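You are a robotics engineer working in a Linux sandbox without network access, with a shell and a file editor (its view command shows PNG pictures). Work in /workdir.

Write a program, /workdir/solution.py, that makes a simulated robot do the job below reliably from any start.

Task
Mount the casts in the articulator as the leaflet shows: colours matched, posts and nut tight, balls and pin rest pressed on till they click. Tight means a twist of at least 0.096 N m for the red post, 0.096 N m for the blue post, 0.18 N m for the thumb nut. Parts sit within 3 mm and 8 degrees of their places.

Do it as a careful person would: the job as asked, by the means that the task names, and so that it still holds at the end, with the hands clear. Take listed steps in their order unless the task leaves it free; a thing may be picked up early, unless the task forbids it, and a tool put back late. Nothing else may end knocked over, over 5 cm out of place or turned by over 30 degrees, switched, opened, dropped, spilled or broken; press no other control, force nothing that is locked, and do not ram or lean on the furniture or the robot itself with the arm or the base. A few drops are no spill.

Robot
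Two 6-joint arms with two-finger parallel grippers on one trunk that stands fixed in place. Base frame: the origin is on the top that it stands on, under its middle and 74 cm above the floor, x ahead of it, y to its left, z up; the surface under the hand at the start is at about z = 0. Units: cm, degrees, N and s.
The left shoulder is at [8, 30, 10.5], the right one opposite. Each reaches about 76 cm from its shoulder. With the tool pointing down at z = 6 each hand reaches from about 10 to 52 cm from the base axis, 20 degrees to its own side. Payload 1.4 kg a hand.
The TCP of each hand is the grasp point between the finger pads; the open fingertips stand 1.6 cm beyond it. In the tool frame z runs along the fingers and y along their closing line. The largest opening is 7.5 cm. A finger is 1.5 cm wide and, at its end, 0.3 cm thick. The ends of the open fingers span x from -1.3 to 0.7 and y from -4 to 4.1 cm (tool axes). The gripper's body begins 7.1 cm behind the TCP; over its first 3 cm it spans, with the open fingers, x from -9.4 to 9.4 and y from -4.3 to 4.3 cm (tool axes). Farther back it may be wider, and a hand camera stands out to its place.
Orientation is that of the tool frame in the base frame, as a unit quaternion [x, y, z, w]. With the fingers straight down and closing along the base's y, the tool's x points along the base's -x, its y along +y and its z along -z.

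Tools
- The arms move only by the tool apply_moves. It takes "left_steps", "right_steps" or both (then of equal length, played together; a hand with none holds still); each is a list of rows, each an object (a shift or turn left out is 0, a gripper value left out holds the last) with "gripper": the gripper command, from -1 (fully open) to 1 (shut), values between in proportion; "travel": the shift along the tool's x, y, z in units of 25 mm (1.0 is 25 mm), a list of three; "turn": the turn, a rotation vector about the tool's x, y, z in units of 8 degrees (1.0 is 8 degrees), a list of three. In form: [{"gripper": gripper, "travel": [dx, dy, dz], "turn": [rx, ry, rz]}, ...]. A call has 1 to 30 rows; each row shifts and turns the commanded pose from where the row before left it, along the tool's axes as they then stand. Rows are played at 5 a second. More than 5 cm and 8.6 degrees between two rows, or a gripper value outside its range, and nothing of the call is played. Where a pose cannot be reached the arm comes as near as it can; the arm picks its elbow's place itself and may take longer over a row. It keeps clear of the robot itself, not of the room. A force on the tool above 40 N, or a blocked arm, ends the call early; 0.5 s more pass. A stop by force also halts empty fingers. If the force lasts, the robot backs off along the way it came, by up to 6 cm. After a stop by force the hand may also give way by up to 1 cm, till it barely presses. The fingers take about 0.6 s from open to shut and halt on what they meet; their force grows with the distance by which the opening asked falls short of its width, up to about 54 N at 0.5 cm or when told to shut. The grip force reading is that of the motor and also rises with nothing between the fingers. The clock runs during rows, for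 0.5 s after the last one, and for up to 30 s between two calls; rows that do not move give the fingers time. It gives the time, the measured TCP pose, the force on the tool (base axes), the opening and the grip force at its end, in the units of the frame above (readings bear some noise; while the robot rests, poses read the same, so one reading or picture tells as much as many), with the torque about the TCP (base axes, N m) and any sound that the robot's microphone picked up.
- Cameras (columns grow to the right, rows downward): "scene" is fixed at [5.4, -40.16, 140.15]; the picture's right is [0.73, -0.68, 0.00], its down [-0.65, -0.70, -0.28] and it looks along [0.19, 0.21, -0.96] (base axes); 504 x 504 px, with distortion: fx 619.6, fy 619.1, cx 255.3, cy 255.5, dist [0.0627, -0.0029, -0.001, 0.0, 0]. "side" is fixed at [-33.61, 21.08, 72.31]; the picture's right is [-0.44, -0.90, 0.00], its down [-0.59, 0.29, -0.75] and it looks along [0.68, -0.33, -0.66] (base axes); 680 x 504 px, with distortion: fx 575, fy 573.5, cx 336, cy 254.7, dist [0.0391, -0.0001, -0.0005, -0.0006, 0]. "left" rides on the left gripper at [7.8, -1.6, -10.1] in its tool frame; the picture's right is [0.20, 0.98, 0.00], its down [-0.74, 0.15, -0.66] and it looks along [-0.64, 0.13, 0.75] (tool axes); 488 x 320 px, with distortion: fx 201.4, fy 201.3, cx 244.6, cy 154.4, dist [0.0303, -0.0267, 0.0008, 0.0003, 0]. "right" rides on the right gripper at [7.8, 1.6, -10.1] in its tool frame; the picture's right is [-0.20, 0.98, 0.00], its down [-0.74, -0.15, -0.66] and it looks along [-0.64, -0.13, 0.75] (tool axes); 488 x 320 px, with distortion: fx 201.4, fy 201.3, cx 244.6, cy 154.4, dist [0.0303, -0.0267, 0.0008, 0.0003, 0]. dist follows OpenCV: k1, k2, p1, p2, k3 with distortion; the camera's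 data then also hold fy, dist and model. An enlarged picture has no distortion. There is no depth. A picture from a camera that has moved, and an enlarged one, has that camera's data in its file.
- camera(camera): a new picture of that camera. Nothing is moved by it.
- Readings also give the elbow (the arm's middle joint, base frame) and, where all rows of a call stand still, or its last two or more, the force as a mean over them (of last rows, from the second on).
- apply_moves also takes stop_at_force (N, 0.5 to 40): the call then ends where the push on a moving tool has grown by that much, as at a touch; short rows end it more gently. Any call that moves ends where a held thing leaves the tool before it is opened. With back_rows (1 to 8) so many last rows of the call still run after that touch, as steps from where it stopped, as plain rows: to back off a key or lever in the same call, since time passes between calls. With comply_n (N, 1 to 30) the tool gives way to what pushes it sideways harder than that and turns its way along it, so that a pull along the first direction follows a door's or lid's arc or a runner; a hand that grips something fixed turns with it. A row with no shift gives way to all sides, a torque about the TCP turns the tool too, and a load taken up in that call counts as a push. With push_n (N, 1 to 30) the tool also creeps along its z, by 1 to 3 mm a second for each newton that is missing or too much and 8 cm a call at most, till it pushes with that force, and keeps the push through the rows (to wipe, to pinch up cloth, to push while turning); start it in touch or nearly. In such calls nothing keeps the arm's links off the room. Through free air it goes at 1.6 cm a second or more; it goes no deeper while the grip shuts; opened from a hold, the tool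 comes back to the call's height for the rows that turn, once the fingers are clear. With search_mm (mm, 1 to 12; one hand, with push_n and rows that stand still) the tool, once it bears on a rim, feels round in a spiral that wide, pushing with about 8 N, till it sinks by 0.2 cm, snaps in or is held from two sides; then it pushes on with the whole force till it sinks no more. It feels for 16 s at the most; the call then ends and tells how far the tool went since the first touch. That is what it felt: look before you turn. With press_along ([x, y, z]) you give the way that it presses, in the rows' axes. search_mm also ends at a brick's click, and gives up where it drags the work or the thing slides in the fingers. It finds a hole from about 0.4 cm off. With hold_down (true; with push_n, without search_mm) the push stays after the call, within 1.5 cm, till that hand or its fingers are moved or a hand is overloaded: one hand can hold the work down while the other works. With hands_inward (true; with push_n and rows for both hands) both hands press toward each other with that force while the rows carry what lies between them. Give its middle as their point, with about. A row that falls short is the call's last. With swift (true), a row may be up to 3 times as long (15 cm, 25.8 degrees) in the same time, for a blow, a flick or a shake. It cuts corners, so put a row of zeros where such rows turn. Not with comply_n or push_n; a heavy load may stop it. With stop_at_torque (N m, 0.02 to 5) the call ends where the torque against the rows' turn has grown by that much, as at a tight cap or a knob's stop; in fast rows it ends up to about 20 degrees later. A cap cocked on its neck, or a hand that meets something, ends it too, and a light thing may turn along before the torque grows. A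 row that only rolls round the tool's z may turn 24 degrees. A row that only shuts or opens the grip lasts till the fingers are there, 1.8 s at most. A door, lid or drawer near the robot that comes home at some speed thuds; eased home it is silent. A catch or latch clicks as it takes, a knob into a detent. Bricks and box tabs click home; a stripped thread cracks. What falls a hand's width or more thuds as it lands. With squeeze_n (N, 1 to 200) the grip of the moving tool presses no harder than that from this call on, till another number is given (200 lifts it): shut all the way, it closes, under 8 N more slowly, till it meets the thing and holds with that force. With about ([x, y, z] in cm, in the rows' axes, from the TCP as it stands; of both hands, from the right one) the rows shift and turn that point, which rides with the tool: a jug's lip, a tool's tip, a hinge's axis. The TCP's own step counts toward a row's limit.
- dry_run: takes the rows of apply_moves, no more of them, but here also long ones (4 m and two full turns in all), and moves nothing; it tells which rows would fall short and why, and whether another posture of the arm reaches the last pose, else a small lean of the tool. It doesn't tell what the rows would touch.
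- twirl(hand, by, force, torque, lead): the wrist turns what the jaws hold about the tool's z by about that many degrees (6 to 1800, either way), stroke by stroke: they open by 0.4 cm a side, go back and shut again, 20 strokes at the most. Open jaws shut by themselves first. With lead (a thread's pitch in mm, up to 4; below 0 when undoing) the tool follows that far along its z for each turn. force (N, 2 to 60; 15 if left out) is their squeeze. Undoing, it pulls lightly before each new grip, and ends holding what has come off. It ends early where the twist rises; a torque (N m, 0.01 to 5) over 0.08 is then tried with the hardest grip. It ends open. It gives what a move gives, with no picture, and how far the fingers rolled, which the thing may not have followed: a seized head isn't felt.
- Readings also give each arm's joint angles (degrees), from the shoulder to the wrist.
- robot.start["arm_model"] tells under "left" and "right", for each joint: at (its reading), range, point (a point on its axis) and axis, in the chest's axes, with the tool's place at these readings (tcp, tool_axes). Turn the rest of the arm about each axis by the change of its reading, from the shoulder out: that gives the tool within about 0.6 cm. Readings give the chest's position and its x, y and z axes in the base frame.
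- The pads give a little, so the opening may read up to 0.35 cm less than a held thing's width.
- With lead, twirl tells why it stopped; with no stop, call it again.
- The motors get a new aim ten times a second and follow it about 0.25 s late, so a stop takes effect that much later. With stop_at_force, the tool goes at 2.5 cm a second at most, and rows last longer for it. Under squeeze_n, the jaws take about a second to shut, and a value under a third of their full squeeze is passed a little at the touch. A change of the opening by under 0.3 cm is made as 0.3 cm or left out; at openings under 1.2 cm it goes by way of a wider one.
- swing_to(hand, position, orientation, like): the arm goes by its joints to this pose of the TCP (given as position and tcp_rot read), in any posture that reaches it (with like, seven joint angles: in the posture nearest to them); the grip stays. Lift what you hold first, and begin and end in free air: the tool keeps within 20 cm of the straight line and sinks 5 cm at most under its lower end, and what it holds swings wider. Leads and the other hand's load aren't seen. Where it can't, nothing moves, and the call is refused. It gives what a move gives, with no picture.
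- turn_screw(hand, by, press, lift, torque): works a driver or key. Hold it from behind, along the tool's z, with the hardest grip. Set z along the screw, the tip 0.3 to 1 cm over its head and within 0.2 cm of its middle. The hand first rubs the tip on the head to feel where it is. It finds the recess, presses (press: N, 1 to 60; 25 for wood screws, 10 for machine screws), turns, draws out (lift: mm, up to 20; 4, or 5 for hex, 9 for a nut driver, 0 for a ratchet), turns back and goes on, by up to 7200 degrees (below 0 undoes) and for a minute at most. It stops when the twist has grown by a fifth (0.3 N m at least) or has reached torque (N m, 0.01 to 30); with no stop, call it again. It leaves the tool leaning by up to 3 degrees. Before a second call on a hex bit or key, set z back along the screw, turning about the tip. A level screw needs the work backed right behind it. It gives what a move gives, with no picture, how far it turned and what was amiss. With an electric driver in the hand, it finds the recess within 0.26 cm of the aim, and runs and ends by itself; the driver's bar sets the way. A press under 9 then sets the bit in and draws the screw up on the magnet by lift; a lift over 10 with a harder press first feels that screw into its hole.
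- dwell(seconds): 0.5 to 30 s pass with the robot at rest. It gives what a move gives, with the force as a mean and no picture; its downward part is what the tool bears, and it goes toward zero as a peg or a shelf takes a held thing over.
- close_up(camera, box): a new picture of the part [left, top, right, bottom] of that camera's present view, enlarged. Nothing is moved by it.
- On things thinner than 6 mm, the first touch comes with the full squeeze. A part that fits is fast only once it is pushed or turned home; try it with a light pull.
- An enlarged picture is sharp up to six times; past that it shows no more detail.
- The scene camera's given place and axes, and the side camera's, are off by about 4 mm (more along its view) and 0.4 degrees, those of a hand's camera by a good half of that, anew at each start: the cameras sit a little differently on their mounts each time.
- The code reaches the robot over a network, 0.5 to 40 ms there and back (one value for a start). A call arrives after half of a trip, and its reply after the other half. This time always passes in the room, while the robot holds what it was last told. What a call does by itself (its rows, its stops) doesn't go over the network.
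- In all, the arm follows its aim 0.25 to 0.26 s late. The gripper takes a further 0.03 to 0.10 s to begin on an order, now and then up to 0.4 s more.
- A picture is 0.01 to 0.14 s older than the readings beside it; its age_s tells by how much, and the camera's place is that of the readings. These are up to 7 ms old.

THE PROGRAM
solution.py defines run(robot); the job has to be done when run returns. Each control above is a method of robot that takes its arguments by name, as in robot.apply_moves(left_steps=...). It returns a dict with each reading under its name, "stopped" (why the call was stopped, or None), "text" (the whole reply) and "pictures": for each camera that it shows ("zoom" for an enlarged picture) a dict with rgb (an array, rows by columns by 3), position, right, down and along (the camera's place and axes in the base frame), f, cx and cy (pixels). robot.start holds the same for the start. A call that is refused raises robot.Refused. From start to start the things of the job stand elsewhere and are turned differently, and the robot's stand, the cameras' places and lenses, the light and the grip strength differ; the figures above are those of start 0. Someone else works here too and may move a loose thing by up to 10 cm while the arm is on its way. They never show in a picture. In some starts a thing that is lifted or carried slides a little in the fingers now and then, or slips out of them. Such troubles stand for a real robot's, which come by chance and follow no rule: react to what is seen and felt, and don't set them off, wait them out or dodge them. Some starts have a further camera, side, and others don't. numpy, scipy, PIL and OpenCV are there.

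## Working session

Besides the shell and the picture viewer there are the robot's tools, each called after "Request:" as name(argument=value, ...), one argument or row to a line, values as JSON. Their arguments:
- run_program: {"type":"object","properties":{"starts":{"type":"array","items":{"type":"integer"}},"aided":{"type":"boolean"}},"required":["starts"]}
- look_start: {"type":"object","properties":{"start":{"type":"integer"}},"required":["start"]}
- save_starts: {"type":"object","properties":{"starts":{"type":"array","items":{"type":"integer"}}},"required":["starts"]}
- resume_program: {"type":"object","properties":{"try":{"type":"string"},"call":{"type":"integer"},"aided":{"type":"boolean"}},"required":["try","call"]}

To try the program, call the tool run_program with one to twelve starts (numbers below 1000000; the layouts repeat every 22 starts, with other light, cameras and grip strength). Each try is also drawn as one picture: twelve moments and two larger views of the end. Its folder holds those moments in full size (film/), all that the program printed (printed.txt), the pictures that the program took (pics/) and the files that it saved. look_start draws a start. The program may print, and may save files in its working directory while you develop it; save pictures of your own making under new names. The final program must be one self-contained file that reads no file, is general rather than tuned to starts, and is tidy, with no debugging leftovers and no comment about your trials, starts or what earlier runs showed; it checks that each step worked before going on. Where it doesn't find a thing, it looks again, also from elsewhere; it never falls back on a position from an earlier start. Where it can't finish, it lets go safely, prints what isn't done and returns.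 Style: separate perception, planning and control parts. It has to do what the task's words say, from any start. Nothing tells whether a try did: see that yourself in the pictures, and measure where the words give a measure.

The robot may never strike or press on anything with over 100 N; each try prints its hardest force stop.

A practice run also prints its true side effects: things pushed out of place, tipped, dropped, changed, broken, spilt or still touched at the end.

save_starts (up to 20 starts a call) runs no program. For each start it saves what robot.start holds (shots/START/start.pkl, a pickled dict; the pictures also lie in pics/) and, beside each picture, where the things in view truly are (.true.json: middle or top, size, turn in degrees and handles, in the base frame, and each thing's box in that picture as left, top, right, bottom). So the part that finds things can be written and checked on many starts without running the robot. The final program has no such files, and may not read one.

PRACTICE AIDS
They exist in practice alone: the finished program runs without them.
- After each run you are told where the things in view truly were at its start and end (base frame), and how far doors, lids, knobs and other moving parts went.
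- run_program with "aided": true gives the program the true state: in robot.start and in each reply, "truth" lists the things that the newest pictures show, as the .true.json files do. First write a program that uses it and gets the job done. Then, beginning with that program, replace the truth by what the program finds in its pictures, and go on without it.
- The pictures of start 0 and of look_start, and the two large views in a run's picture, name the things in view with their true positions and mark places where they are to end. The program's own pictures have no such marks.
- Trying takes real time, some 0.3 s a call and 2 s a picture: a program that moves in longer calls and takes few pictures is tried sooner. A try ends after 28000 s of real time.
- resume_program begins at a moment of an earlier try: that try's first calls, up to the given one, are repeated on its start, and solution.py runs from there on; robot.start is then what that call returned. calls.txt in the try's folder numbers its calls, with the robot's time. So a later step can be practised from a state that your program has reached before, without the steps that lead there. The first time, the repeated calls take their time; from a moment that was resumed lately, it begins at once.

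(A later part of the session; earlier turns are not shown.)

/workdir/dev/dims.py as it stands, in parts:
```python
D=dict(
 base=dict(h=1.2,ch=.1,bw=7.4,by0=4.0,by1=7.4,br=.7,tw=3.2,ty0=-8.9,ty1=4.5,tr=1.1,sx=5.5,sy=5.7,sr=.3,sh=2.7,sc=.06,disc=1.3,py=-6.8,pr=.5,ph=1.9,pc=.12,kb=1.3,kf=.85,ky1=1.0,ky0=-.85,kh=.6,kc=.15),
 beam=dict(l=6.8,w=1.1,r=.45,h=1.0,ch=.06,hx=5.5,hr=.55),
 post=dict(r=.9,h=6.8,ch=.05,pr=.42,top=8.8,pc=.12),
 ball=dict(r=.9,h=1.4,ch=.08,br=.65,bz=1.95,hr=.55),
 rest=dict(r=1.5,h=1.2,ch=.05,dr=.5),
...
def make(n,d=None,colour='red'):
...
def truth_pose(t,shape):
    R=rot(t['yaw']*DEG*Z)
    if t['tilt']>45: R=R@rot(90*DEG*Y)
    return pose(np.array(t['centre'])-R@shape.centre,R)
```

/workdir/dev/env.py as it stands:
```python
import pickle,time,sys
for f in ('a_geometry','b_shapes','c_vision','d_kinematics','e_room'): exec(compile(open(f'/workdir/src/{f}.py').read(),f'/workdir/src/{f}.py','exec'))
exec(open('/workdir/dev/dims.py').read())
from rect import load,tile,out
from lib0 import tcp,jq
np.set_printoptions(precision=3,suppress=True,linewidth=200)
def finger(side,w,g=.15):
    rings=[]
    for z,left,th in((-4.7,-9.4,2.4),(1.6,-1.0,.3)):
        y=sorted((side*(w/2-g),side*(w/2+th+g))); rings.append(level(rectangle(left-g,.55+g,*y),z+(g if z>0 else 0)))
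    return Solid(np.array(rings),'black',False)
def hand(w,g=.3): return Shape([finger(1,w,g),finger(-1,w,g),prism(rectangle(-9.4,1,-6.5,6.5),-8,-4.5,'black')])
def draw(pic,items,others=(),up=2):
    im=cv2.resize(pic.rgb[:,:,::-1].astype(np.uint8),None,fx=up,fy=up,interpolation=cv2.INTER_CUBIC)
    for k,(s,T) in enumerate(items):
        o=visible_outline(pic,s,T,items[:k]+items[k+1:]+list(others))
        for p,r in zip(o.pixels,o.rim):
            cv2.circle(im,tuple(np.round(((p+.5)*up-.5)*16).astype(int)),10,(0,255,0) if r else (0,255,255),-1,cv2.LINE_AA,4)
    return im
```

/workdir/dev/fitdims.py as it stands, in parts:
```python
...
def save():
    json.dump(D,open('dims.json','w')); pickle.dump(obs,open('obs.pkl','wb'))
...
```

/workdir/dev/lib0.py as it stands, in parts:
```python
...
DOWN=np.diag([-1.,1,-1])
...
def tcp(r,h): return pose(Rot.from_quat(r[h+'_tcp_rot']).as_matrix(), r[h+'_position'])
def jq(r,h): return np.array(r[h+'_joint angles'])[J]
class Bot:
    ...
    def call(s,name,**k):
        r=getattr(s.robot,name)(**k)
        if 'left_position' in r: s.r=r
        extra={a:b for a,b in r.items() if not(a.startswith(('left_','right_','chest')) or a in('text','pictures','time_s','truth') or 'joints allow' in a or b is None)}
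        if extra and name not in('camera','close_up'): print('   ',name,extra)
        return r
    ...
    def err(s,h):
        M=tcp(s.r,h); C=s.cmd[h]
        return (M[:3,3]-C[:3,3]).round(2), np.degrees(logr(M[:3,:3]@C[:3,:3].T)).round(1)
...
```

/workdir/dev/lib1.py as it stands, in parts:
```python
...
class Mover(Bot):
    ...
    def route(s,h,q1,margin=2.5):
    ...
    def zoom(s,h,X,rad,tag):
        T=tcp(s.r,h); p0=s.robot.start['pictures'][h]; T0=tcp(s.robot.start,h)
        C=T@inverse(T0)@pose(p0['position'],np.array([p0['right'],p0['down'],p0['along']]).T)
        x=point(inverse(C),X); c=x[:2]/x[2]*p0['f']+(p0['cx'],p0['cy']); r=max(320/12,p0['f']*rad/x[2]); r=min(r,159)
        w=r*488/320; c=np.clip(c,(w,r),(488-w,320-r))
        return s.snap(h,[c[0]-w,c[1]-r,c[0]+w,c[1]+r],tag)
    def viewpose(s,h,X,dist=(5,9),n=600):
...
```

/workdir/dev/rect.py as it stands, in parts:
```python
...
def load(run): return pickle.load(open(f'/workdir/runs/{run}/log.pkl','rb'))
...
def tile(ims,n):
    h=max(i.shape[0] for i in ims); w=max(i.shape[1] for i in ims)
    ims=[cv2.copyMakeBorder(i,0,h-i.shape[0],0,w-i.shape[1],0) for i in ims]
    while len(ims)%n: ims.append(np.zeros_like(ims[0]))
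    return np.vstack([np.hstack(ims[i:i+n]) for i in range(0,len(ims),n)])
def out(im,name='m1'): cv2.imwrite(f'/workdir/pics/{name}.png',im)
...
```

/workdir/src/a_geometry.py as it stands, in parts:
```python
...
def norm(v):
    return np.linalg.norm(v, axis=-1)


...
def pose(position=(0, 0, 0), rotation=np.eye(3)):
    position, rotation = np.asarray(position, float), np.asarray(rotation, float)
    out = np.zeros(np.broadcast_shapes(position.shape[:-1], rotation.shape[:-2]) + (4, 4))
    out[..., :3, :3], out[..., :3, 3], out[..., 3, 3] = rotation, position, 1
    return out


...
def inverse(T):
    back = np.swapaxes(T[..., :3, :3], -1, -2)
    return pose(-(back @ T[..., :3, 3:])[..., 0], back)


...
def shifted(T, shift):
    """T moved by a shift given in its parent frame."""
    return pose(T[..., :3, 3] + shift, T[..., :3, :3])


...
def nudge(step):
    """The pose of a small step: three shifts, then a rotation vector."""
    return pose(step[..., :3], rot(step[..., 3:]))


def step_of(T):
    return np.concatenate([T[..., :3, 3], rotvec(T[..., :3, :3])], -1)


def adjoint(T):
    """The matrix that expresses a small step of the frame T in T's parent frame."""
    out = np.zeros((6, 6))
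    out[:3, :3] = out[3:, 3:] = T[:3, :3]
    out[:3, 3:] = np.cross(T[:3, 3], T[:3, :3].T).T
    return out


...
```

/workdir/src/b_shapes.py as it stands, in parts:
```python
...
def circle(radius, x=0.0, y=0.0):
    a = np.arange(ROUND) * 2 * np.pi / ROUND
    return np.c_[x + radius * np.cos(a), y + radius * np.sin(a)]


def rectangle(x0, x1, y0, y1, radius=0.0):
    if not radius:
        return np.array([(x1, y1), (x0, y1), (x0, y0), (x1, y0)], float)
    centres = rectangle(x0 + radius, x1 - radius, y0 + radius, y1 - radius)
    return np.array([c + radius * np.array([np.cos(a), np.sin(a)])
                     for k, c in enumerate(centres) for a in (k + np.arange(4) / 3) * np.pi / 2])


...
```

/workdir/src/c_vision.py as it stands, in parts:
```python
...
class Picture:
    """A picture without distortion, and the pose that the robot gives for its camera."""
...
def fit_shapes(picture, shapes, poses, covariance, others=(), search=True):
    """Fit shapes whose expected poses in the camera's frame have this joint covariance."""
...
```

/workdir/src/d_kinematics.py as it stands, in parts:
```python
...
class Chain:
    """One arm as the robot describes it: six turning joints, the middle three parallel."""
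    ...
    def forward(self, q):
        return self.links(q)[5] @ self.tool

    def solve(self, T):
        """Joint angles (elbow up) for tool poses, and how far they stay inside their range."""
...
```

```bash
cd /workdir
cat > solution.py <<'E'
import sys; sys.path.insert(0,'/workdir/dev')
from lib1 import *
def run(robot):
    b=Mover(robot,robot.start['truth'])
    T={t['name']:t for t in robot.start['truth']}
    Xc=np.array(T['articulator base']['centre']); h='left' if Xc[1]>0 else 'right'; c=b.ch[h]
    az=np.arctan2(*(Xc-c.foot)[1::-1]); R=rot(az*Z)@DOWN
    q0=c.solve(pose(Xc+(0,0,8)+rot(az*Z)@(1.5,0,0),R))[0]
    b.route(h,q0); rng=np.random.default_rng(3); steps=[]
    q=q0.copy(); sgn=np.ones(6)
    for i in range(110):
        if i<70:
            flip=rng.random(6)<.2; flip|=(np.abs(q-q0)>np.array([3,2,2,3,4,5])*DEG)&(np.sign(q-q0)==sgn); sgn=np.where(flip,-sgn,sgn)
            q=q+sgn*rng.uniform(0,1,6)*np.array([.4,.4,.4,1,1,1])*DEG
        else: q=q0+rng.uniform(-1,1,6)*np.array([3,2,2,3,4,5])*DEG
        rows=b.rows(b.cmd[h],c.forward(q),4.5 if i%2 else .5,8); b.cmd[h]=c.forward(q)
        r=b.call('apply_moves',**{h+'_steps':rows}); r2=None
        if i%3==0 or i>=70: r2=b.call('dwell',seconds=.5)
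        steps.append(dict(q=q.copy(),n=len(rows),r={k:v for k,v in r.items() if k.startswith(h) or k=='time_s'},r2=r2 and {k:v for k,v in r2.items() if k.startswith(h)}))
        if r2: b.zoom(h,Xc,9,'articulator base')
    for i in range(4):
        P=c.forward(q0+rng.uniform(-1,1,6)*DEG)
        t=b.r['time_s']; r=b.call('swing_to',hand=h,position=P[:3,3].tolist(),orientation=Rotation.from_matrix(P[:3,:3]).as_quat().tolist()); b.cmd[h]=P
        print('swing',r['time_s']-t,b.err(h))
    pickle.dump((h,steps),open('steps.pkl','wb'))
    for i in range(30):
        q=b.viewpose(h,Xc,(5,11))
        if q is None or not b.route(h,q): continue
        b.call('dwell',seconds=.5); b.zoom(h,Xc,12,'articulator base')
    b.save()
E
```

```text
(no output)
```

Request:
run_program(
  starts=[2,0,13],
  aided=true,
)

```text
start 2: the program ran to its end; ended at 309 s after 334 calls; force stops 0; side effects: none; picture: runs/009_start2/film.png
truly, at the start (base frame, cm): articulator base middle [35.0, 8.5, 1.4], turned -137.0 degrees; cross beam middle [48.2, 23.5, 0.5], turned -159.0 degrees; green mounting plate middle [8.8, -10.3, 0.8], turned -39.0 degrees; lower cast middle [19.6, 23.9, 1.9], turned -174.0 degrees; wax bite middle [16.9, -23.8, 0.5], turned -154.0 degrees; upper cast middle [19.1, -6.2, 2.2], turned -123.0 degrees; orange mounting plate middle [12.9, 11.9, 1.5], turned -63.0 degrees; upper arm middle [32.4, 41.3, 0.8], turned -134.0 degrees; incisal pin middle [39.7, 26.1, 7.0], turned -135.0 degrees; red post middle [46.9, 33.3, 5.2], turned -135.0 degrees; red hinge ball middle [29.9, -6.0, 0.9], turned 78.0 degrees; blue post middle [43.3, 29.6, 5.2], turned -135.0 degrees; blue hinge ball middle [58.7, 23.5, 0.9], turned 24.0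 degrees; pin rest middle [61.8, 33.0, 0.6], turned 127.0 degrees; thumb nut middle [13.1, -16.2, 0.8], turned 68.0 degrees; parts board middle [43.3, 29.6, 2.1], turned -135.0 degrees
truly, at the end (base frame, cm): articulator base middle [35.0, 8.5, 1.4], turned -137.0 degrees; cross beam middle [48.2, 23.5, 0.5], turned -159.0 degrees; green mounting plate middle [8.8, -10.3, 0.8], turned -39.0 degrees; lower cast middle [19.6, 23.9, 1.9], turned -174.0 degrees; wax bite middle [16.9, -23.8, 0.5], turned -154.0 degrees; upper cast middle [19.1, -6.2, 2.2], turned -123.0 degrees; orange mounting plate middle [12.9, 11.9, 1.5], turned -63.0 degrees; upper arm middle [32.4, 41.3, 0.8], turned -134.0 degrees; incisal pin middle [39.7, 26.1, 7.0], turned -135.0 degrees; red post middle [46.9, 33.3, 5.2], turned -135.0 degrees; red hinge ball middle [29.9, -6.0, 0.9], turned 78.0 degrees; blue post middle [43.3, 29.6, 5.2], turned -135.0 degrees; blue hinge ball middle [58.7, 23.5, 0.9], turned 24.0 degrees; pin rest middle [61.8, 33.0, 0.6], turned 127.0 degrees; thumb nut middle [13.1, -16.2, 0.8], turned 68.0 degrees; leaflet middle [46.0, -9.4, 13.3], turned -133.0 degrees
swing 0.8000000000000114 (array([-0.04, -0.07, -0.14]), array([-0.1,  0.1, -0.1]))
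swing 0.8000000000000114 (array([0.09, 0.06, 0.15]), array([-0.5, -0.3,  0.1]))
swing 0.6999999999999886 (array([ 0.25, -0.01,  0.34]), array([-0.2, -1. ,  0.3]))
swing 0.8000000000000114 (array([-0.1 , -0.16, -0.39]), array([ 0.4,  0.6, -0.3]))

start 0: the program ran to its end; ended at 301 s after 335 calls; force stops 0; side effects: none; picture: runs/009_start0/film.png
truly, at the start (base frame, cm): articulator base middle [28.4, -14.0, 1.4], turned 133.0 degrees; cross beam middle [20.0, 4.5, 0.5], turned -37.0 degrees; green mounting plate middle [32.3, -31.3, 0.8], turned 88.0 degrees; lower cast middle [43.5, -34.8, 1.9], turned -36.0 degrees; wax bite middle [54.3, -37.9, 0.5], turned 23.0 degrees; upper cast middle [40.5, -20.6, 2.2], turned -38.0 degrees; orange mounting plate middle [50.8, -27.2, 1.5], turned -53.0 degrees; upper arm middle [25.6, 13.9, 0.8], turned 46.0 degrees; incisal pin middle [14.9, -0.8, 7.0], turned -42.0 degrees; red post middle [7.3, 6.1, 5.2], turned -42.0 degrees; red hinge ball middle [36.5, -2.9, 0.9], turned -45.0 degrees; blue post middle [11.2, 2.6, 5.2], turned -42.0 degrees; blue hinge ball middle [12.9, 23.7, 0.9], turned 106.0 degrees; pin rest middle [-3.0, -16.5, 0.6], turned -21.0 degrees; thumb nut middle [65.7, -39.3, 0.8], turned 62.0 degrees; wax box middle [26.2, 43.1, 2.0], turned -50.0 degrees
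truly, at the end (base frame, cm): articulator base middle [28.4, -14.0, 1.4], turned 133.0 degrees; cross beam middle [20.0, 4.5, 0.5], turned -37.0 degrees; green mounting plate middle [32.3, -31.3, 0.8], turned 88.0 degrees; lower cast middle [43.5, -34.8, 1.9], turned -36.0 degrees; wax bite middle [54.3, -37.9, 0.5], turned 23.0 degrees; upper cast middle [40.5, -20.6, 2.2], turned -38.0 degrees; orange mounting plate middle [50.8, -27.2, 1.5], turned -53.0 degrees; upper arm middle [25.6, 13.9, 0.8], turned 46.0 degrees; incisal pin middle [14.9, -0.8, 7.0], turned -42.0 degrees; red post middle [7.3, 6.1, 5.2], turned -42.0 degrees; red hinge ball middle [36.5, -2.9, 0.9], turned -45.0 degrees; blue post middle [11.2, 2.6, 5.2], turned -42.0 degrees; blue hinge ball middle [12.9, 23.7, 0.9], turned 106.0 degrees; pin rest middle [-3.0, -16.5, 0.6], turned -21.0 degrees; thumb nut middle [65.7, -39.3, 0.8], turned 62.0 degrees; wax box middle [26.2, 43.1, 2.0], turned -50.0 degrees
swing 0.799999999999983 (array([-0.09,  0.14, -0.12]), array([-0.1,  0.3,  0.2]))
swing 0.700000000000017 (array([ 0.  , -0.02,  0.01]), array([ 0.3, -0.1,  0.1]))
swing 0.799999999999983 (array([0.23, 0.13, 0.11]), array([ 0.2, -0.6, -0.1]))
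swing 0.700000000000017 (array([-0.07,  0.12, -0.3 ]), array([-0.2,  0.6,  0.2]))

start 13: the program ran to its end; ended at 305 s after 334 calls; force stops 0; side effects: none; picture: runs/009_start13/film.png
truly, at the start (base frame, cm): articulator base middle [37.9, 17.5, 1.4], turned -93.0 degrees; cross beam middle [29.1, 41.2, 0.5], turned -70.0 degrees; green mounting plate middle [20.7, 25.1, 0.8], turned 165.0 degrees; lower cast middle [8.2, 11.2, 1.9], turned 87.0 degrees; wax bite middle [36.2, -24.5, 0.5], turned -169.0 degrees; upper cast middle [20.3, 14.5, 2.2], turned 128.0 degrees; orange mounting plate middle [29.7, -5.7, 1.5], turned -91.0 degrees; upper arm middle [46.2, 42.9, 0.8], turned -55.0 degrees; incisal pin middle [21.1, 32.8, 7.0], turned -86.0 degrees; red post middle [20.5, 43.0, 5.2], turned -86.0 degrees; red hinge ball middle [45.2, -13.4, 0.9], turned 17.0 degrees; blue post middle [20.9, 37.8, 5.2], turned -86.0 degrees; blue hinge ball middle [37.8, 58.4, 0.9], turned -95.0 degrees; pin rest middle [24.3, 57.6, 0.6], turned -166.0 degrees; thumb nut middle [14.5, -2.0, 0.8], turned -46.0 degrees; parts board middle [20.9, 37.8, 2.1], turned -86.0 degrees
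truly, at the end (base frame, cm): articulator base middle [37.9, 17.5, 1.4], turned -93.0 degrees; cross beam middle [29.1, 41.2, 0.5], turned -70.0 degrees; green mounting plate middle [20.7, 25.1, 0.8], turned 165.0 degrees; lower cast middle [8.2, 11.2, 1.9], turned 87.0 degrees; wax bite middle [36.2, -24.5, 0.5], turned -169.0 degrees; upper cast middle [20.3, 14.5, 2.2], turned 128.0 degrees; orange mounting plate middle [29.7, -5.7, 1.5], turned -91.0 degrees; upper arm middle [46.2, 42.9, 0.8], turned -55.0 degrees; incisal pin middle [21.1, 32.8, 7.0], turned -86.0 degrees; red post middle [20.5, 43.0, 5.2], turned -86.0 degrees; red hinge ball middle [45.2, -13.4, 0.9], turned 17.0 degrees; blue post middle [20.9, 37.8, 5.2], turned -86.0 degrees; blue hinge ball middle [37.8, 58.4, 0.9], turned -95.0 degrees; pin rest middle [24.3, 57.6, 0.6], turned -166.0 degrees; thumb nut middle [14.5, -2.0, 0.8], turned -46.0 degrees; leaflet middle [60.4, 7.3, 13.3], turned -90.0 degrees
swing 0.799999999999983 (array([-0.  , -0.09, -0.11]), array([-0.1,  0.2,  0.1]))
swing 0.8000000000000114 (array([-0.01,  0.06,  0.05]), array([-0.3, -0.2, -0.1]))
swing 0.8000000000000114 (array([ 0.12, -0.08,  0.14]), array([-0. , -0.6,  0.1]))
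swing 0.6999999999999886 (array([-0.02, -0.16, -0.29]), array([-0.1,  0.3, -0.2]))
```

```bash
cd /workdir/dev && cat > plot.py <<'E'
import numpy as np,cv2
def panel(series,w=400,h=260,title='',lines=False):
    im=np.full((h,w,3),255,np.uint8); xs=np.concatenate([np.ravel(s[0]) for s in series]); ys=np.concatenate([np.ravel(s[1]) for s in series])
    x0,x1,y0,y1=xs.min(),xs.max()+1e-9,ys.min(),ys.max()+1e-9
    f=lambda x,y:(int(10+(x-x0)/(x1-x0)*(w-20)),int(h-10-(y-y0)/(y1-y0)*(h-35)))
    if y0<0<y1: cv2.line(im,f(x0,0),f(x1,0),(200,200,200))
    if x0<0<x1: cv2.line(im,f(0,y0),f(0,y1),(200,200,200))
    for s,c in zip(series,[(255,0,0),(0,0,255),(0,150,0),(0,150,200),(150,0,150),(0,0,0)]):
        P=[f(x,y) for x,y in zip(*s[:2])]
        for p in P: cv2.circle(im,p,2,c,-1)
        if lines:
            for a,b in zip(P,P[1:]): cv2.line(im,a,b,c)
    cv2.putText(im,f'{title} x[{x0:.2f},{x1:.2f}] y[{y0:.2f},{y1:.2f}]',(4,14),0,.45,(0,0,0),1,cv2.LINE_AA); cv2.rectangle(im,(0,0),(w-1,h-1),(0,0,0))
    return im
E
cat > t9.py <<'E'
exec(open('env.py').read())
from plot import panel
st=pickle.load(open('/workdir/shots/1/start.pkl','rb'))
CH={h:Chain(st['arm_model'][h],np.array(st['chest position'])) for h in('left','right')}
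ims=[]
for run in('009_start2','009_start0'):
    h,S=pickle.load(open(f'/workdir/runs/{run}/steps.pkl','rb'))
    c=np.array([s['q'] for s in S])/DEG; m=np.array([(jq(s['r'],h)+CH[h].solve(tcp(s['r'],h))[0]/DEG)/2 for s in S]); n=np.array([s['n'] for s in S])
    m2=np.array([jq(s['r2'] or s['r'],h) for s in S]); m1=np.array([jq(s['r'],h) for s in S]); print(np.std(m2-m1,0),np.abs(m2-m1).max(0),np.std(m-m1,0))
    for j in range(6):
        dm=np.diff(m[:,j]); lag=(c-m)[1:,j]; want=c[1:,j]-m[:-1,j]; k=np.arange(len(dm))
        ims.append(panel([(want[s],lag[s]) for s in(k<69,(k>=69)&(k%2==0),(k>=69)&(k%2==1))],title=f'{h} j{j+1} lag vs want',w=500))
out(tile(ims,3))
E
python3 t9.py
```

```text
[0.067 0.046 0.051 0.092 0.064 0.038] [0.3 0.1 0.3 0.6 0.2 0.1] [0.019 0.033 0.043 0.038 0.028 0.028]
[0.058 0.041 0.023 0.061 0.062 0.055] [0.2 0.1 0.1 0.2 0.3 0.3] [0.022 0.027 0.03  0.029 0.027 0.03 ]
```

View /workdir/pics/m1.png

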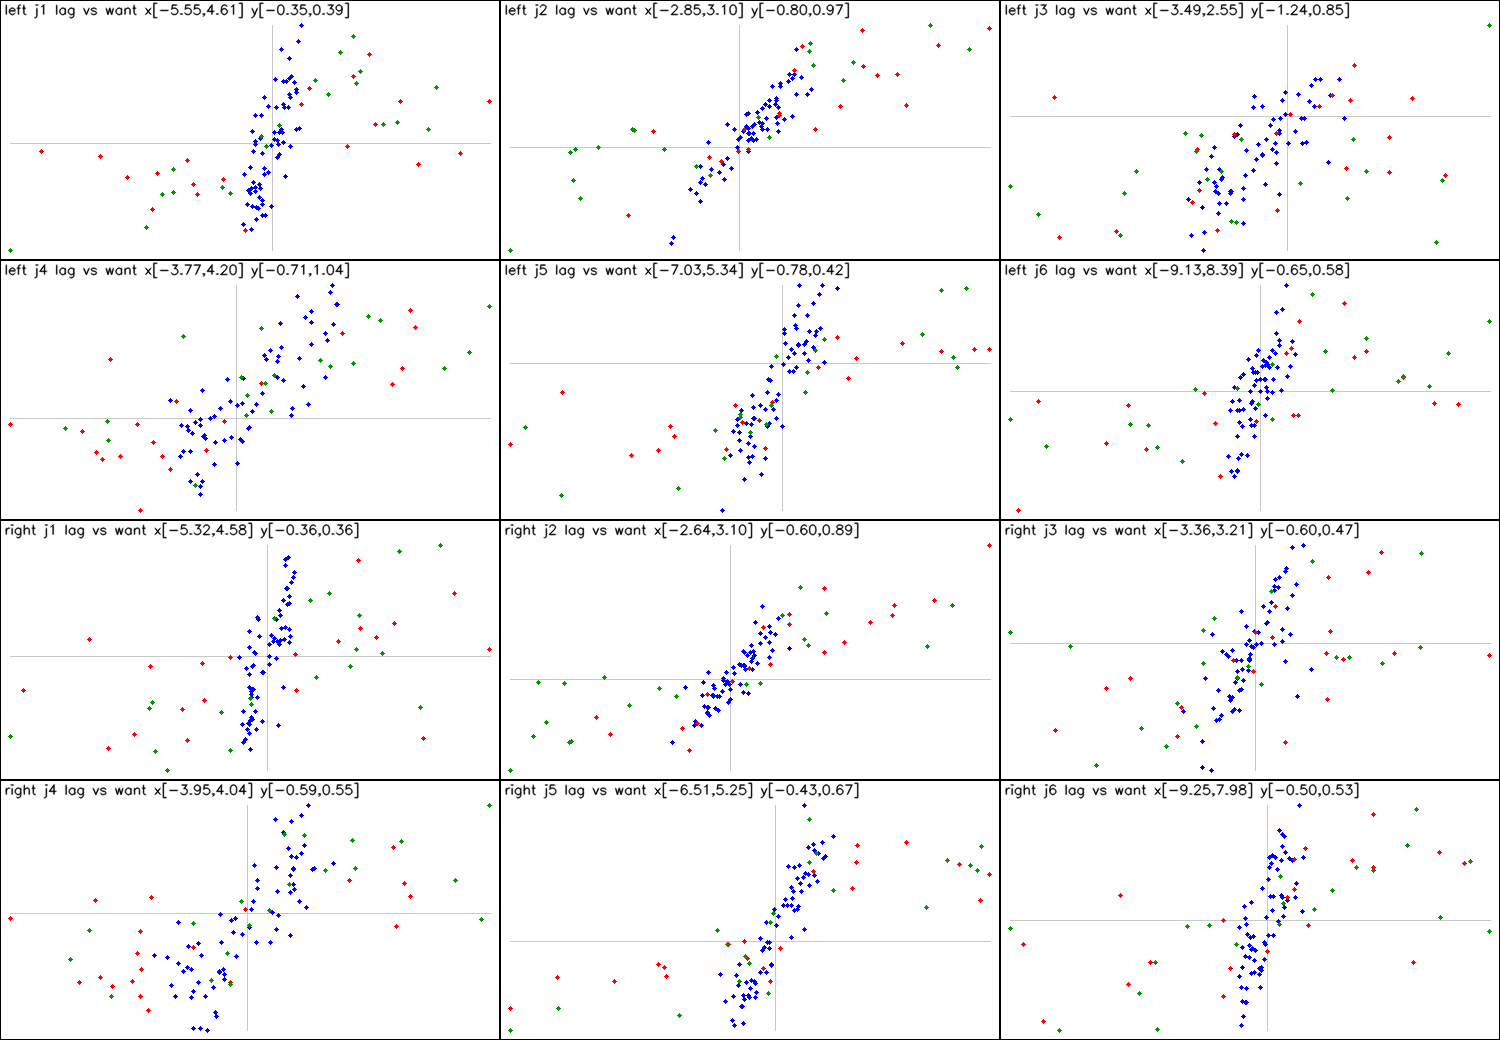

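```bash
cd /workdir/dev && cat > t9.py <<'E'
exec(open('env.py').read())
from plot import panel
st=pickle.load(open('/workdir/shots/1/start.pkl','rb'))
CH={h:Chain(st['arm_model'][h],np.array(st['chest position'])) for h in('left','right')}
ims=[]
for run in('009_start2',):
    h,S=pickle.load(open(f'/workdir/runs/{run}/steps.pkl','rb')); S=S[:70]
    c=np.array([s['q'] for s in S])/DEG; m=np.array([(jq(s['r'],h)+CH[h].solve(tcp(s['r'],h))[0]/DEG)/2 for s in S]); k=np.arange(70)
    for j in range(6): ims.append(panel([(k,c[:,j]),(k,m[:,j])],title=f'{h} j{j+1}',w=800,h=330,lines=True))
out(tile(ims,2))
E
python3 t9.py
```

```text
(no output)
```

View /workdir/pics/m1.png

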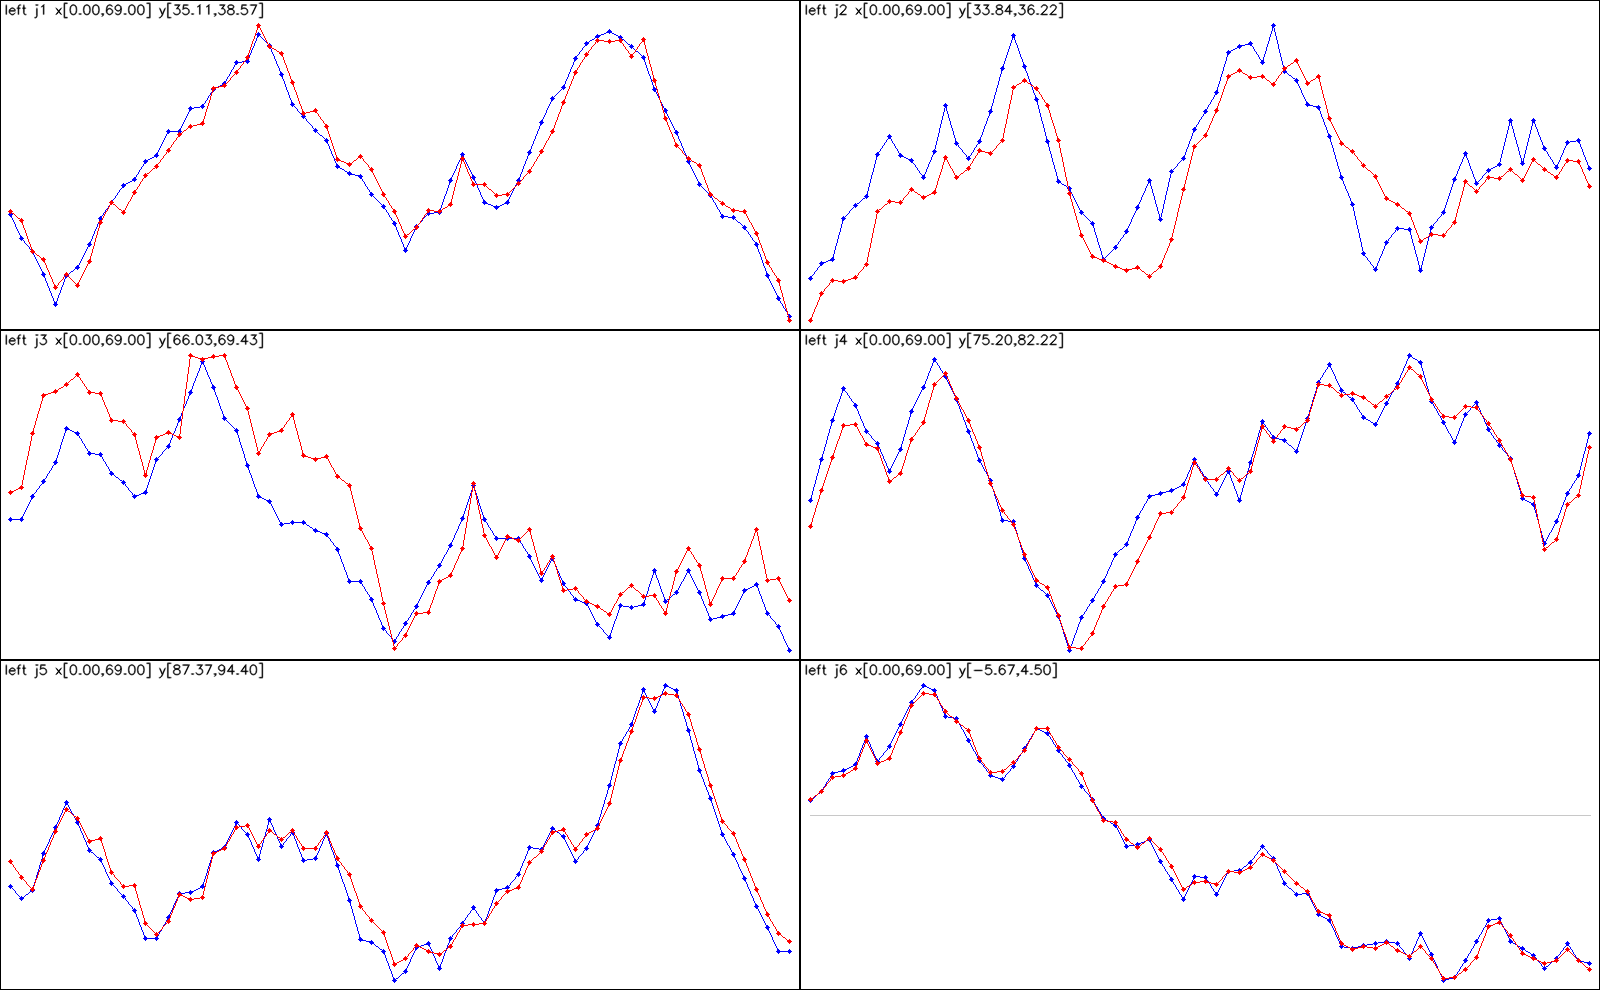

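```bash
cd /workdir/dev && cat > mkobs2.py <<'E'
exec(open('env.py').read())
import json
D.update(json.load(open('dims.json')))
SH={n:make(n) for n in D}
rng=np.random.default_rng(0)
def multi(pic,shape,T,cov,others,n):
    best=None; L=np.linalg.cholesky(cov+1e-12*np.eye(6))
    for i in range(n):
        f=fit_shapes(pic,[shape],[T@nudge(L@rng.normal(size=6)*.8*(i>0))],cov,others)[0]
        if best is None or f.match>best.match: best=f
        if best.match>.72: break
    return best
data=[]
for run in sys.argv[1:]:
  E=np.eye(4)
  for i,e in enumerate(load(run)):
    t=[t for t in e['truth'] if t['name']=='articulator base']
    if t: W=truth_pose(t[0],SH['base'])
    pic=Picture(e['pic']); Tr=tcp(e['read'],e['cam']); M=inverse(Tr)@pic.read_pose
    C=inverse(Tr@E@M); T=C@W
    A=adjoint(inverse(W)@Tr); cov=A@np.diag([.6]*3+[3*DEG]*3)**2@A.T
    H=[(hand(7.5),inverse(M))]
    f=multi(pic,SH['base'],T,cov,H,15)
    f=fit_shapes(pic,[SH['base']],[f.pose],np.diag([.1]*3+[1*DEG]*3)**2,H,search=False)[0]
    if f.match>.6: E=inverse(Tr)@W@inverse(f.pose)@inverse(M)
    data.append(dict(run=run,h=e['cam'],n='base',T=f.pose,I=f.information,W=W,Tr=Tr,M=M,q=jq(e['read'],e['cam'])*DEG,m=f.match,i=i))
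  print(run,np.round([d['m'] for d in data if d['run']==run],2))
pickle.dump(data,open('cal2.pkl','wb'))
E
time python3 mkobs2.py 009_start2 009_start0 009_start13
cat > t9.py <<'E'
exec(open('env.py').read())
from plot import panel
st=pickle.load(open('/workdir/shots/1/start.pkl','rb'))
CH={h:Chain(st['arm_model'][h],np.array(st['chest position'])) for h in('left','right')}
ims=[]; data=pickle.load(open('cal2.pkl','rb'))
for run in('009_start2','009_start0','009_start13'):
    h,S=pickle.load(open(f'/workdir/runs/{run}/steps.pkl','rb')); S=S[:70]
    C=CH[h].forward(np.array([s['q'] for s in S])); m=np.array([tcp(s['r'],h) for s in S]); k=np.arange(70)
    e=step_of(inverse(C)@m)
    ims.append(panel([(k,e[:,j]) for j in range(3)],title=f'{h} read-cmd pos',w=400,h=330,lines=True))
    ims.append(panel([(k,e[:,j]/DEG) for j in range(3,6)],title=f'{h} read-cmd rot',w=400,h=330,lines=True))
    d=[x for x in data if x['run']==run][:64]; M=d[0]['M']; k=np.arange(len(d))
    E=np.array([inverse(x['Tr'])@x['W']@inverse(x['T'])@inverse(M) for x in d]); e=step_of(E@pose((0,0,7))); print(run,np.median(step_of(E),0)/np.r_[1,1,1,DEG,DEG,DEG]); e-=np.median(e,0)
    ims.append(panel([(k,e[:,j]) for j in range(3)],title=f'{h} true-read pos',w=400,h=330,lines=True))
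    ims.append(panel([(k,e[:,j]/DEG) for j in range(3,6)],title=f'{h} true-read rot',w=400,h=330,lines=True))
out(tile(ims,4))
E
python3 t9.py
```

```text
009_start2 [0.78 0.75 0.75 0.75 0.74 0.75 0.76 0.78 0.79 0.78 0.77 0.77 0.79 0.77 0.76 0.76 0.76 0.75 0.76 0.77 0.77 0.79 0.79 0.78 0.77 0.78 0.77 0.79 0.78 0.73 0.76 0.81 0.79 0.79 0.74 0.74 0.79 0.75 0.76
 0.76 0.76 0.79 0.79 0.76 0.75 0.76 0.75 0.76 0.79 0.8  0.78 0.8  0.76 0.79 0.76 0.76 0.77 0.76 0.78 0.78 0.8  0.78 0.8  0.73 0.8  0.77 0.7  0.72 0.67 0.75 0.71 0.76 0.81 0.71 0.75 0.75 0.75 0.71
 0.7  0.7  0.78 0.7  0.79 0.82 0.81 0.77 0.81 0.78 0.74 0.75 0.76 0.81 0.82 0.73]
009_start0 [0.69 0.66 0.65 0.64 0.63 0.63 0.64 0.65 0.69 0.69 0.7  0.69 0.7  0.69 0.67 0.67 0.67 0.7  0.68 0.68 0.68 0.69 0.69 0.69 0.66 0.7  0.69 0.69 0.66 0.59 0.66 0.71 0.68 0.67 0.61 0.63 0.68 0.67 0.66
 0.64 0.7  0.72 0.73 0.62 0.63 0.62 0.66 0.61 0.68 0.7  0.67 0.69 0.61 0.75 0.63 0.67 0.66 0.69 0.67 0.67 0.7  0.68 0.68 0.63 0.81 0.59 0.64 0.74 0.72 0.66 0.72 0.61 0.69 0.68 0.67 0.74 0.65 0.8
 0.63 0.78 0.69 0.69 0.73 0.64 0.71 0.75 0.74 0.71 0.72 0.62 0.74 0.64 0.69 0.61]
009_start13 [0.74 0.73 0.73 0.72 0.72 0.72 0.71 0.74 0.75 0.75 0.75 0.75 0.76 0.74 0.74 0.72 0.73 0.73 0.73 0.75 0.74 0.75 0.76 0.75 0.75 0.75 0.76 0.77 0.75 0.71 0.75 0.76 0.75 0.76 0.74 0.76 0.76 0.73 0.75
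 0.75 0.75 0.77 0.76 0.74 0.71 0.73 0.73 0.75 0.76 0.76 0.75 0.76 0.75 0.77 0.74 0.75 0.76 0.75 0.75 0.74 0.75 0.76 0.76 0.71 0.76 0.62 0.67 0.7  0.71 0.59 0.66 0.66 0.72 0.7  0.69 0.75 0.69 0.71
 0.67 0.7  0.66 0.69 0.78 0.66 0.77 0.75 0.77 0.76 0.76 0.63 0.64 0.77 0.79 0.66]
009_start2 [-0.237  0.751  0.133 -2.236  2.128  3.391]
009_start0 [ 0.293  0.315  0.111  0.408 -0.324  1.577]
009_start13 [-0.009  0.024  0.069 -0.394  0.376  3.989]
real	2m52.152s
user	2m41.184s
sys	0m6.289s
```

View /workdir/pics/m1.png

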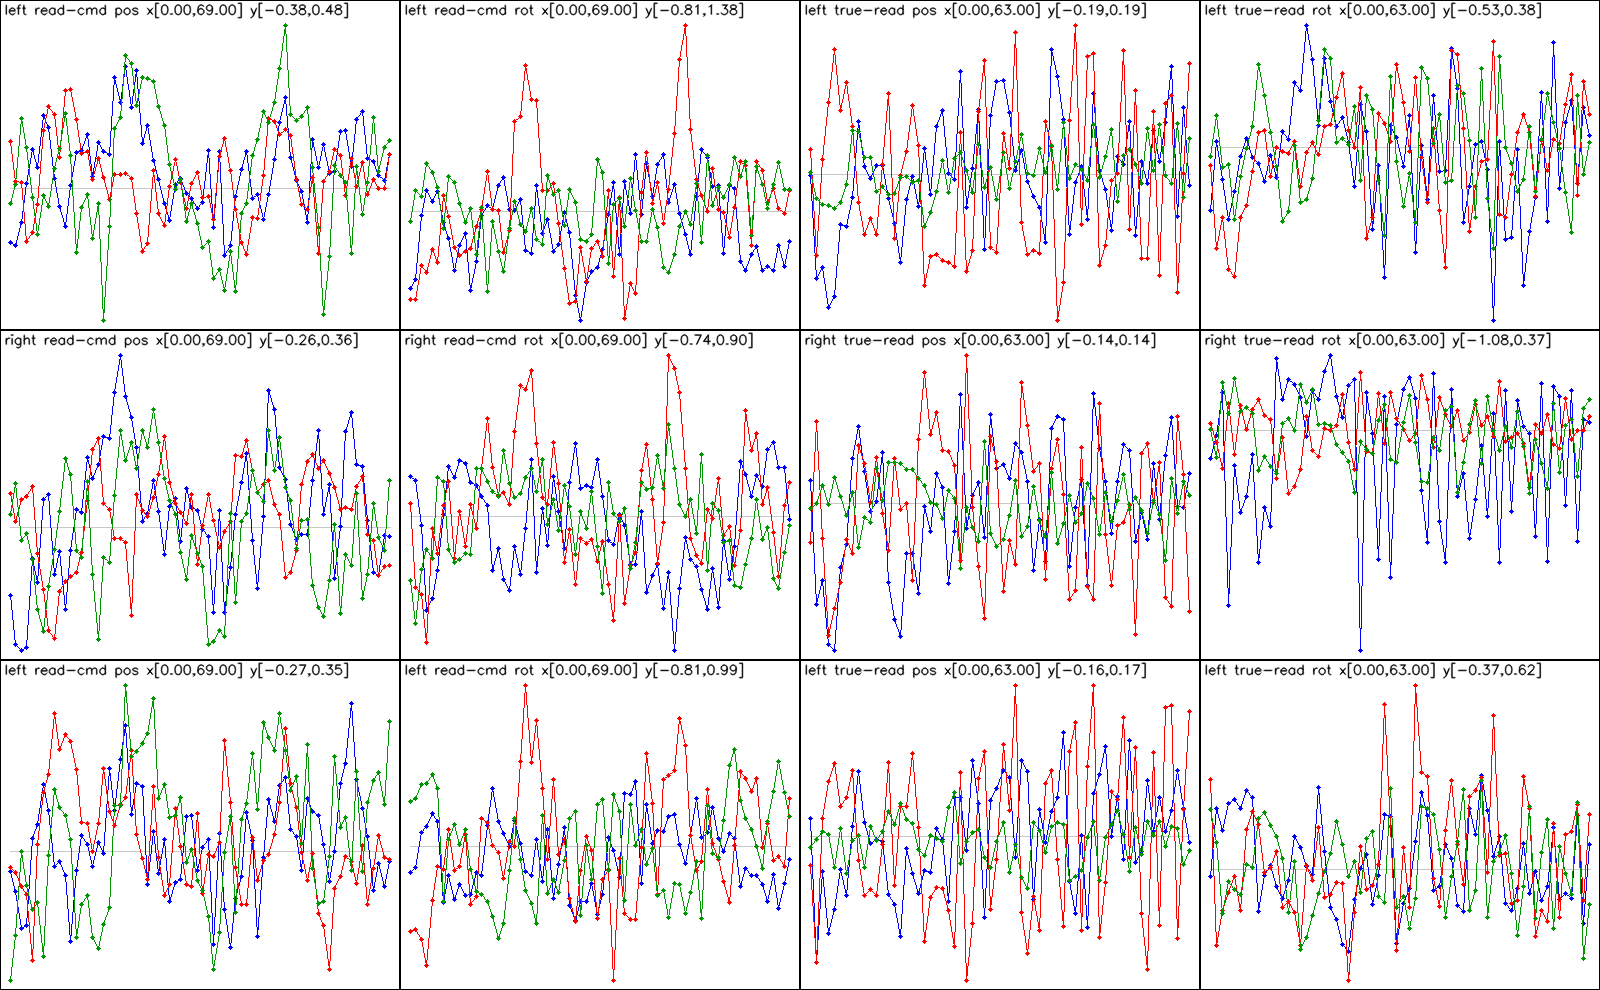

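```bash
cd /workdir && cat > solution.py <<'E'
import sys; sys.path.insert(0,'/workdir/dev')
from lib1 import *
def run(robot):
    b=Mover(robot,robot.start['truth'])
    h='left'; c=b.ch[h]
    P0=pose((36,30,9),DOWN); b.go(h,P0); q0=c.solve(P0)[0]; steps=[]
    def go(tag,P,n=1,pad=0):
        rows=b.rows(b.cmd[h],P,max(1e-6,norm(P[:3,3]-b.cmd[h][:3,3]))/n*1.001,8)+[{}]*pad; b.cmd[h]=P
        r=b.call('apply_moves',**{h+'_steps':rows})
        steps.append(dict(tag=tag,P=P,r={k:v for k,v in r.items() if k.startswith(h) or k=='time_s'}))
    for i in range(12): go('zero',P0)
    for i in range(24): go('j1',c.forward(q0+np.eye(6)[0]*.1*DEG*(6-abs(i%12-6))))
    for i in range(32): go('j2',c.forward(q0+np.eye(6)[1]*.2*DEG*(8-abs(i%16-8))))
    for i in range(16): go('updown',shifted(P0,Z*(i%2)))
    for i in range(16): go('updownslow',shifted(P0,Z*(i%2)),8)
    for i in range(40): go('z',shifted(P0,Z*.1*(10-abs(i%20-10))))
    for i in range(40): go('x',shifted(P0,X*.1*(10-abs(i%20-10))))
    pickle.dump((h,steps),open('steps.pkl','wb'))
E
```

```text
(no output)
```

Request:
run_program(
  starts=[0],
  aided=true,
)

```text
start 0: the program ran to its end; ended at 155 s after 181 calls; force stops 0; side effects: none; picture: runs/010_start0/film.png
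truly, at the start (base frame, cm): articulator base middle [28.4, -14.0, 1.4], turned 133.0 degrees; cross beam middle [20.0, 4.5, 0.5], turned -37.0 degrees; green mounting plate middle [32.3, -31.3, 0.8], turned 88.0 degrees; lower cast middle [43.5, -34.8, 1.9], turned -36.0 degrees; wax bite middle [54.3, -37.9, 0.5], turned 23.0 degrees; upper cast middle [40.5, -20.6, 2.2], turned -38.0 degrees; orange mounting plate middle [50.8, -27.2, 1.5], turned -53.0 degrees; upper arm middle [25.6, 13.9, 0.8], turned 46.0 degrees; incisal pin middle [14.9, -0.8, 7.0], turned -42.0 degrees; red post middle [7.3, 6.1, 5.2], turned -42.0 degrees; red hinge ball middle [36.5, -2.9, 0.9], turned -45.0 degrees; blue post middle [11.2, 2.6, 5.2], turned -42.0 degrees; blue hinge ball middle [12.9, 23.7, 0.9], turned 106.0 degrees; pin rest middle [-3.0, -16.5, 0.6], turned -21.0 degrees; thumb nut middle [65.7, -39.3, 0.8], turned 62.0 degrees; wax box middle [26.2, 43.1, 2.0], turned -50.0 degrees
truly, at the end (base frame, cm): articulator base middle [28.4, -14.0, 1.4], turned 133.0 degrees; cross beam middle [20.0, 4.5, 0.5], turned -37.0 degrees; green mounting plate middle [32.3, -31.3, 0.8], turned 88.0 degrees; lower cast middle [43.5, -34.8, 1.9], turned -36.0 degrees; wax bite middle [54.3, -37.9, 0.5], turned 23.0 degrees; upper cast middle [40.5, -20.6, 2.2], turned -38.0 degrees; orange mounting plate middle [50.8, -27.2, 1.5], turned -53.0 degrees; upper arm middle [25.6, 13.9, 0.8], turned 46.0 degrees; incisal pin middle [14.9, -0.8, 7.0], turned -42.0 degrees; red post middle [7.3, 6.1, 5.2], turned -42.0 degrees; red hinge ball middle [36.5, -2.9, 0.9], turned -45.0 degrees; blue post middle [11.2, 2.6, 5.2], turned -42.0 degrees; blue hinge ball middle [12.9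, 23.7, 0.9], turned 106.0 degrees; pin rest middle [-3.0, -16.5, 0.6], turned -21.0 degrees; thumb nut middle [65.7, -39.3, 0.8], turned 62.0 degrees; wax box middle [26.2, 43.1, 2.0], turned -50.0 degrees
```

```bash
cd /workdir/dev && cat > t9.py <<'E'
exec(open('env.py').read())
from plot import panel
st=pickle.load(open('/workdir/shots/0/start.pkl','rb'))
CH={h:Chain(st['arm_model'][h],np.array(st['chest position'])) for h in('left','right')}
h,S=pickle.load(open(f'/workdir/runs/010_start0/steps.pkl','rb')); ims=[]
C=np.array([s['P'] for s in S]); M=np.array([tcp(s['r'],h) for s in S]); k=np.arange(len(S))
for j in range(3): ims.append(panel([(k,C[:,j,3]),(k,M[:,j,3])],title='xyz'[j],w=1600,h=200,lines=True))
c=CH[h].solve(C)[0]/DEG; m=np.array([jq(s['r'],h) for s in S])
for j in range(4): ims.append(panel([(k,c[:,j]),(k,m[:,j])],title=f'j{j+1}',w=1600,h=170,lines=True))
out(tile(ims,1))
E
python3 t9.py
```

```text
(no output)
```

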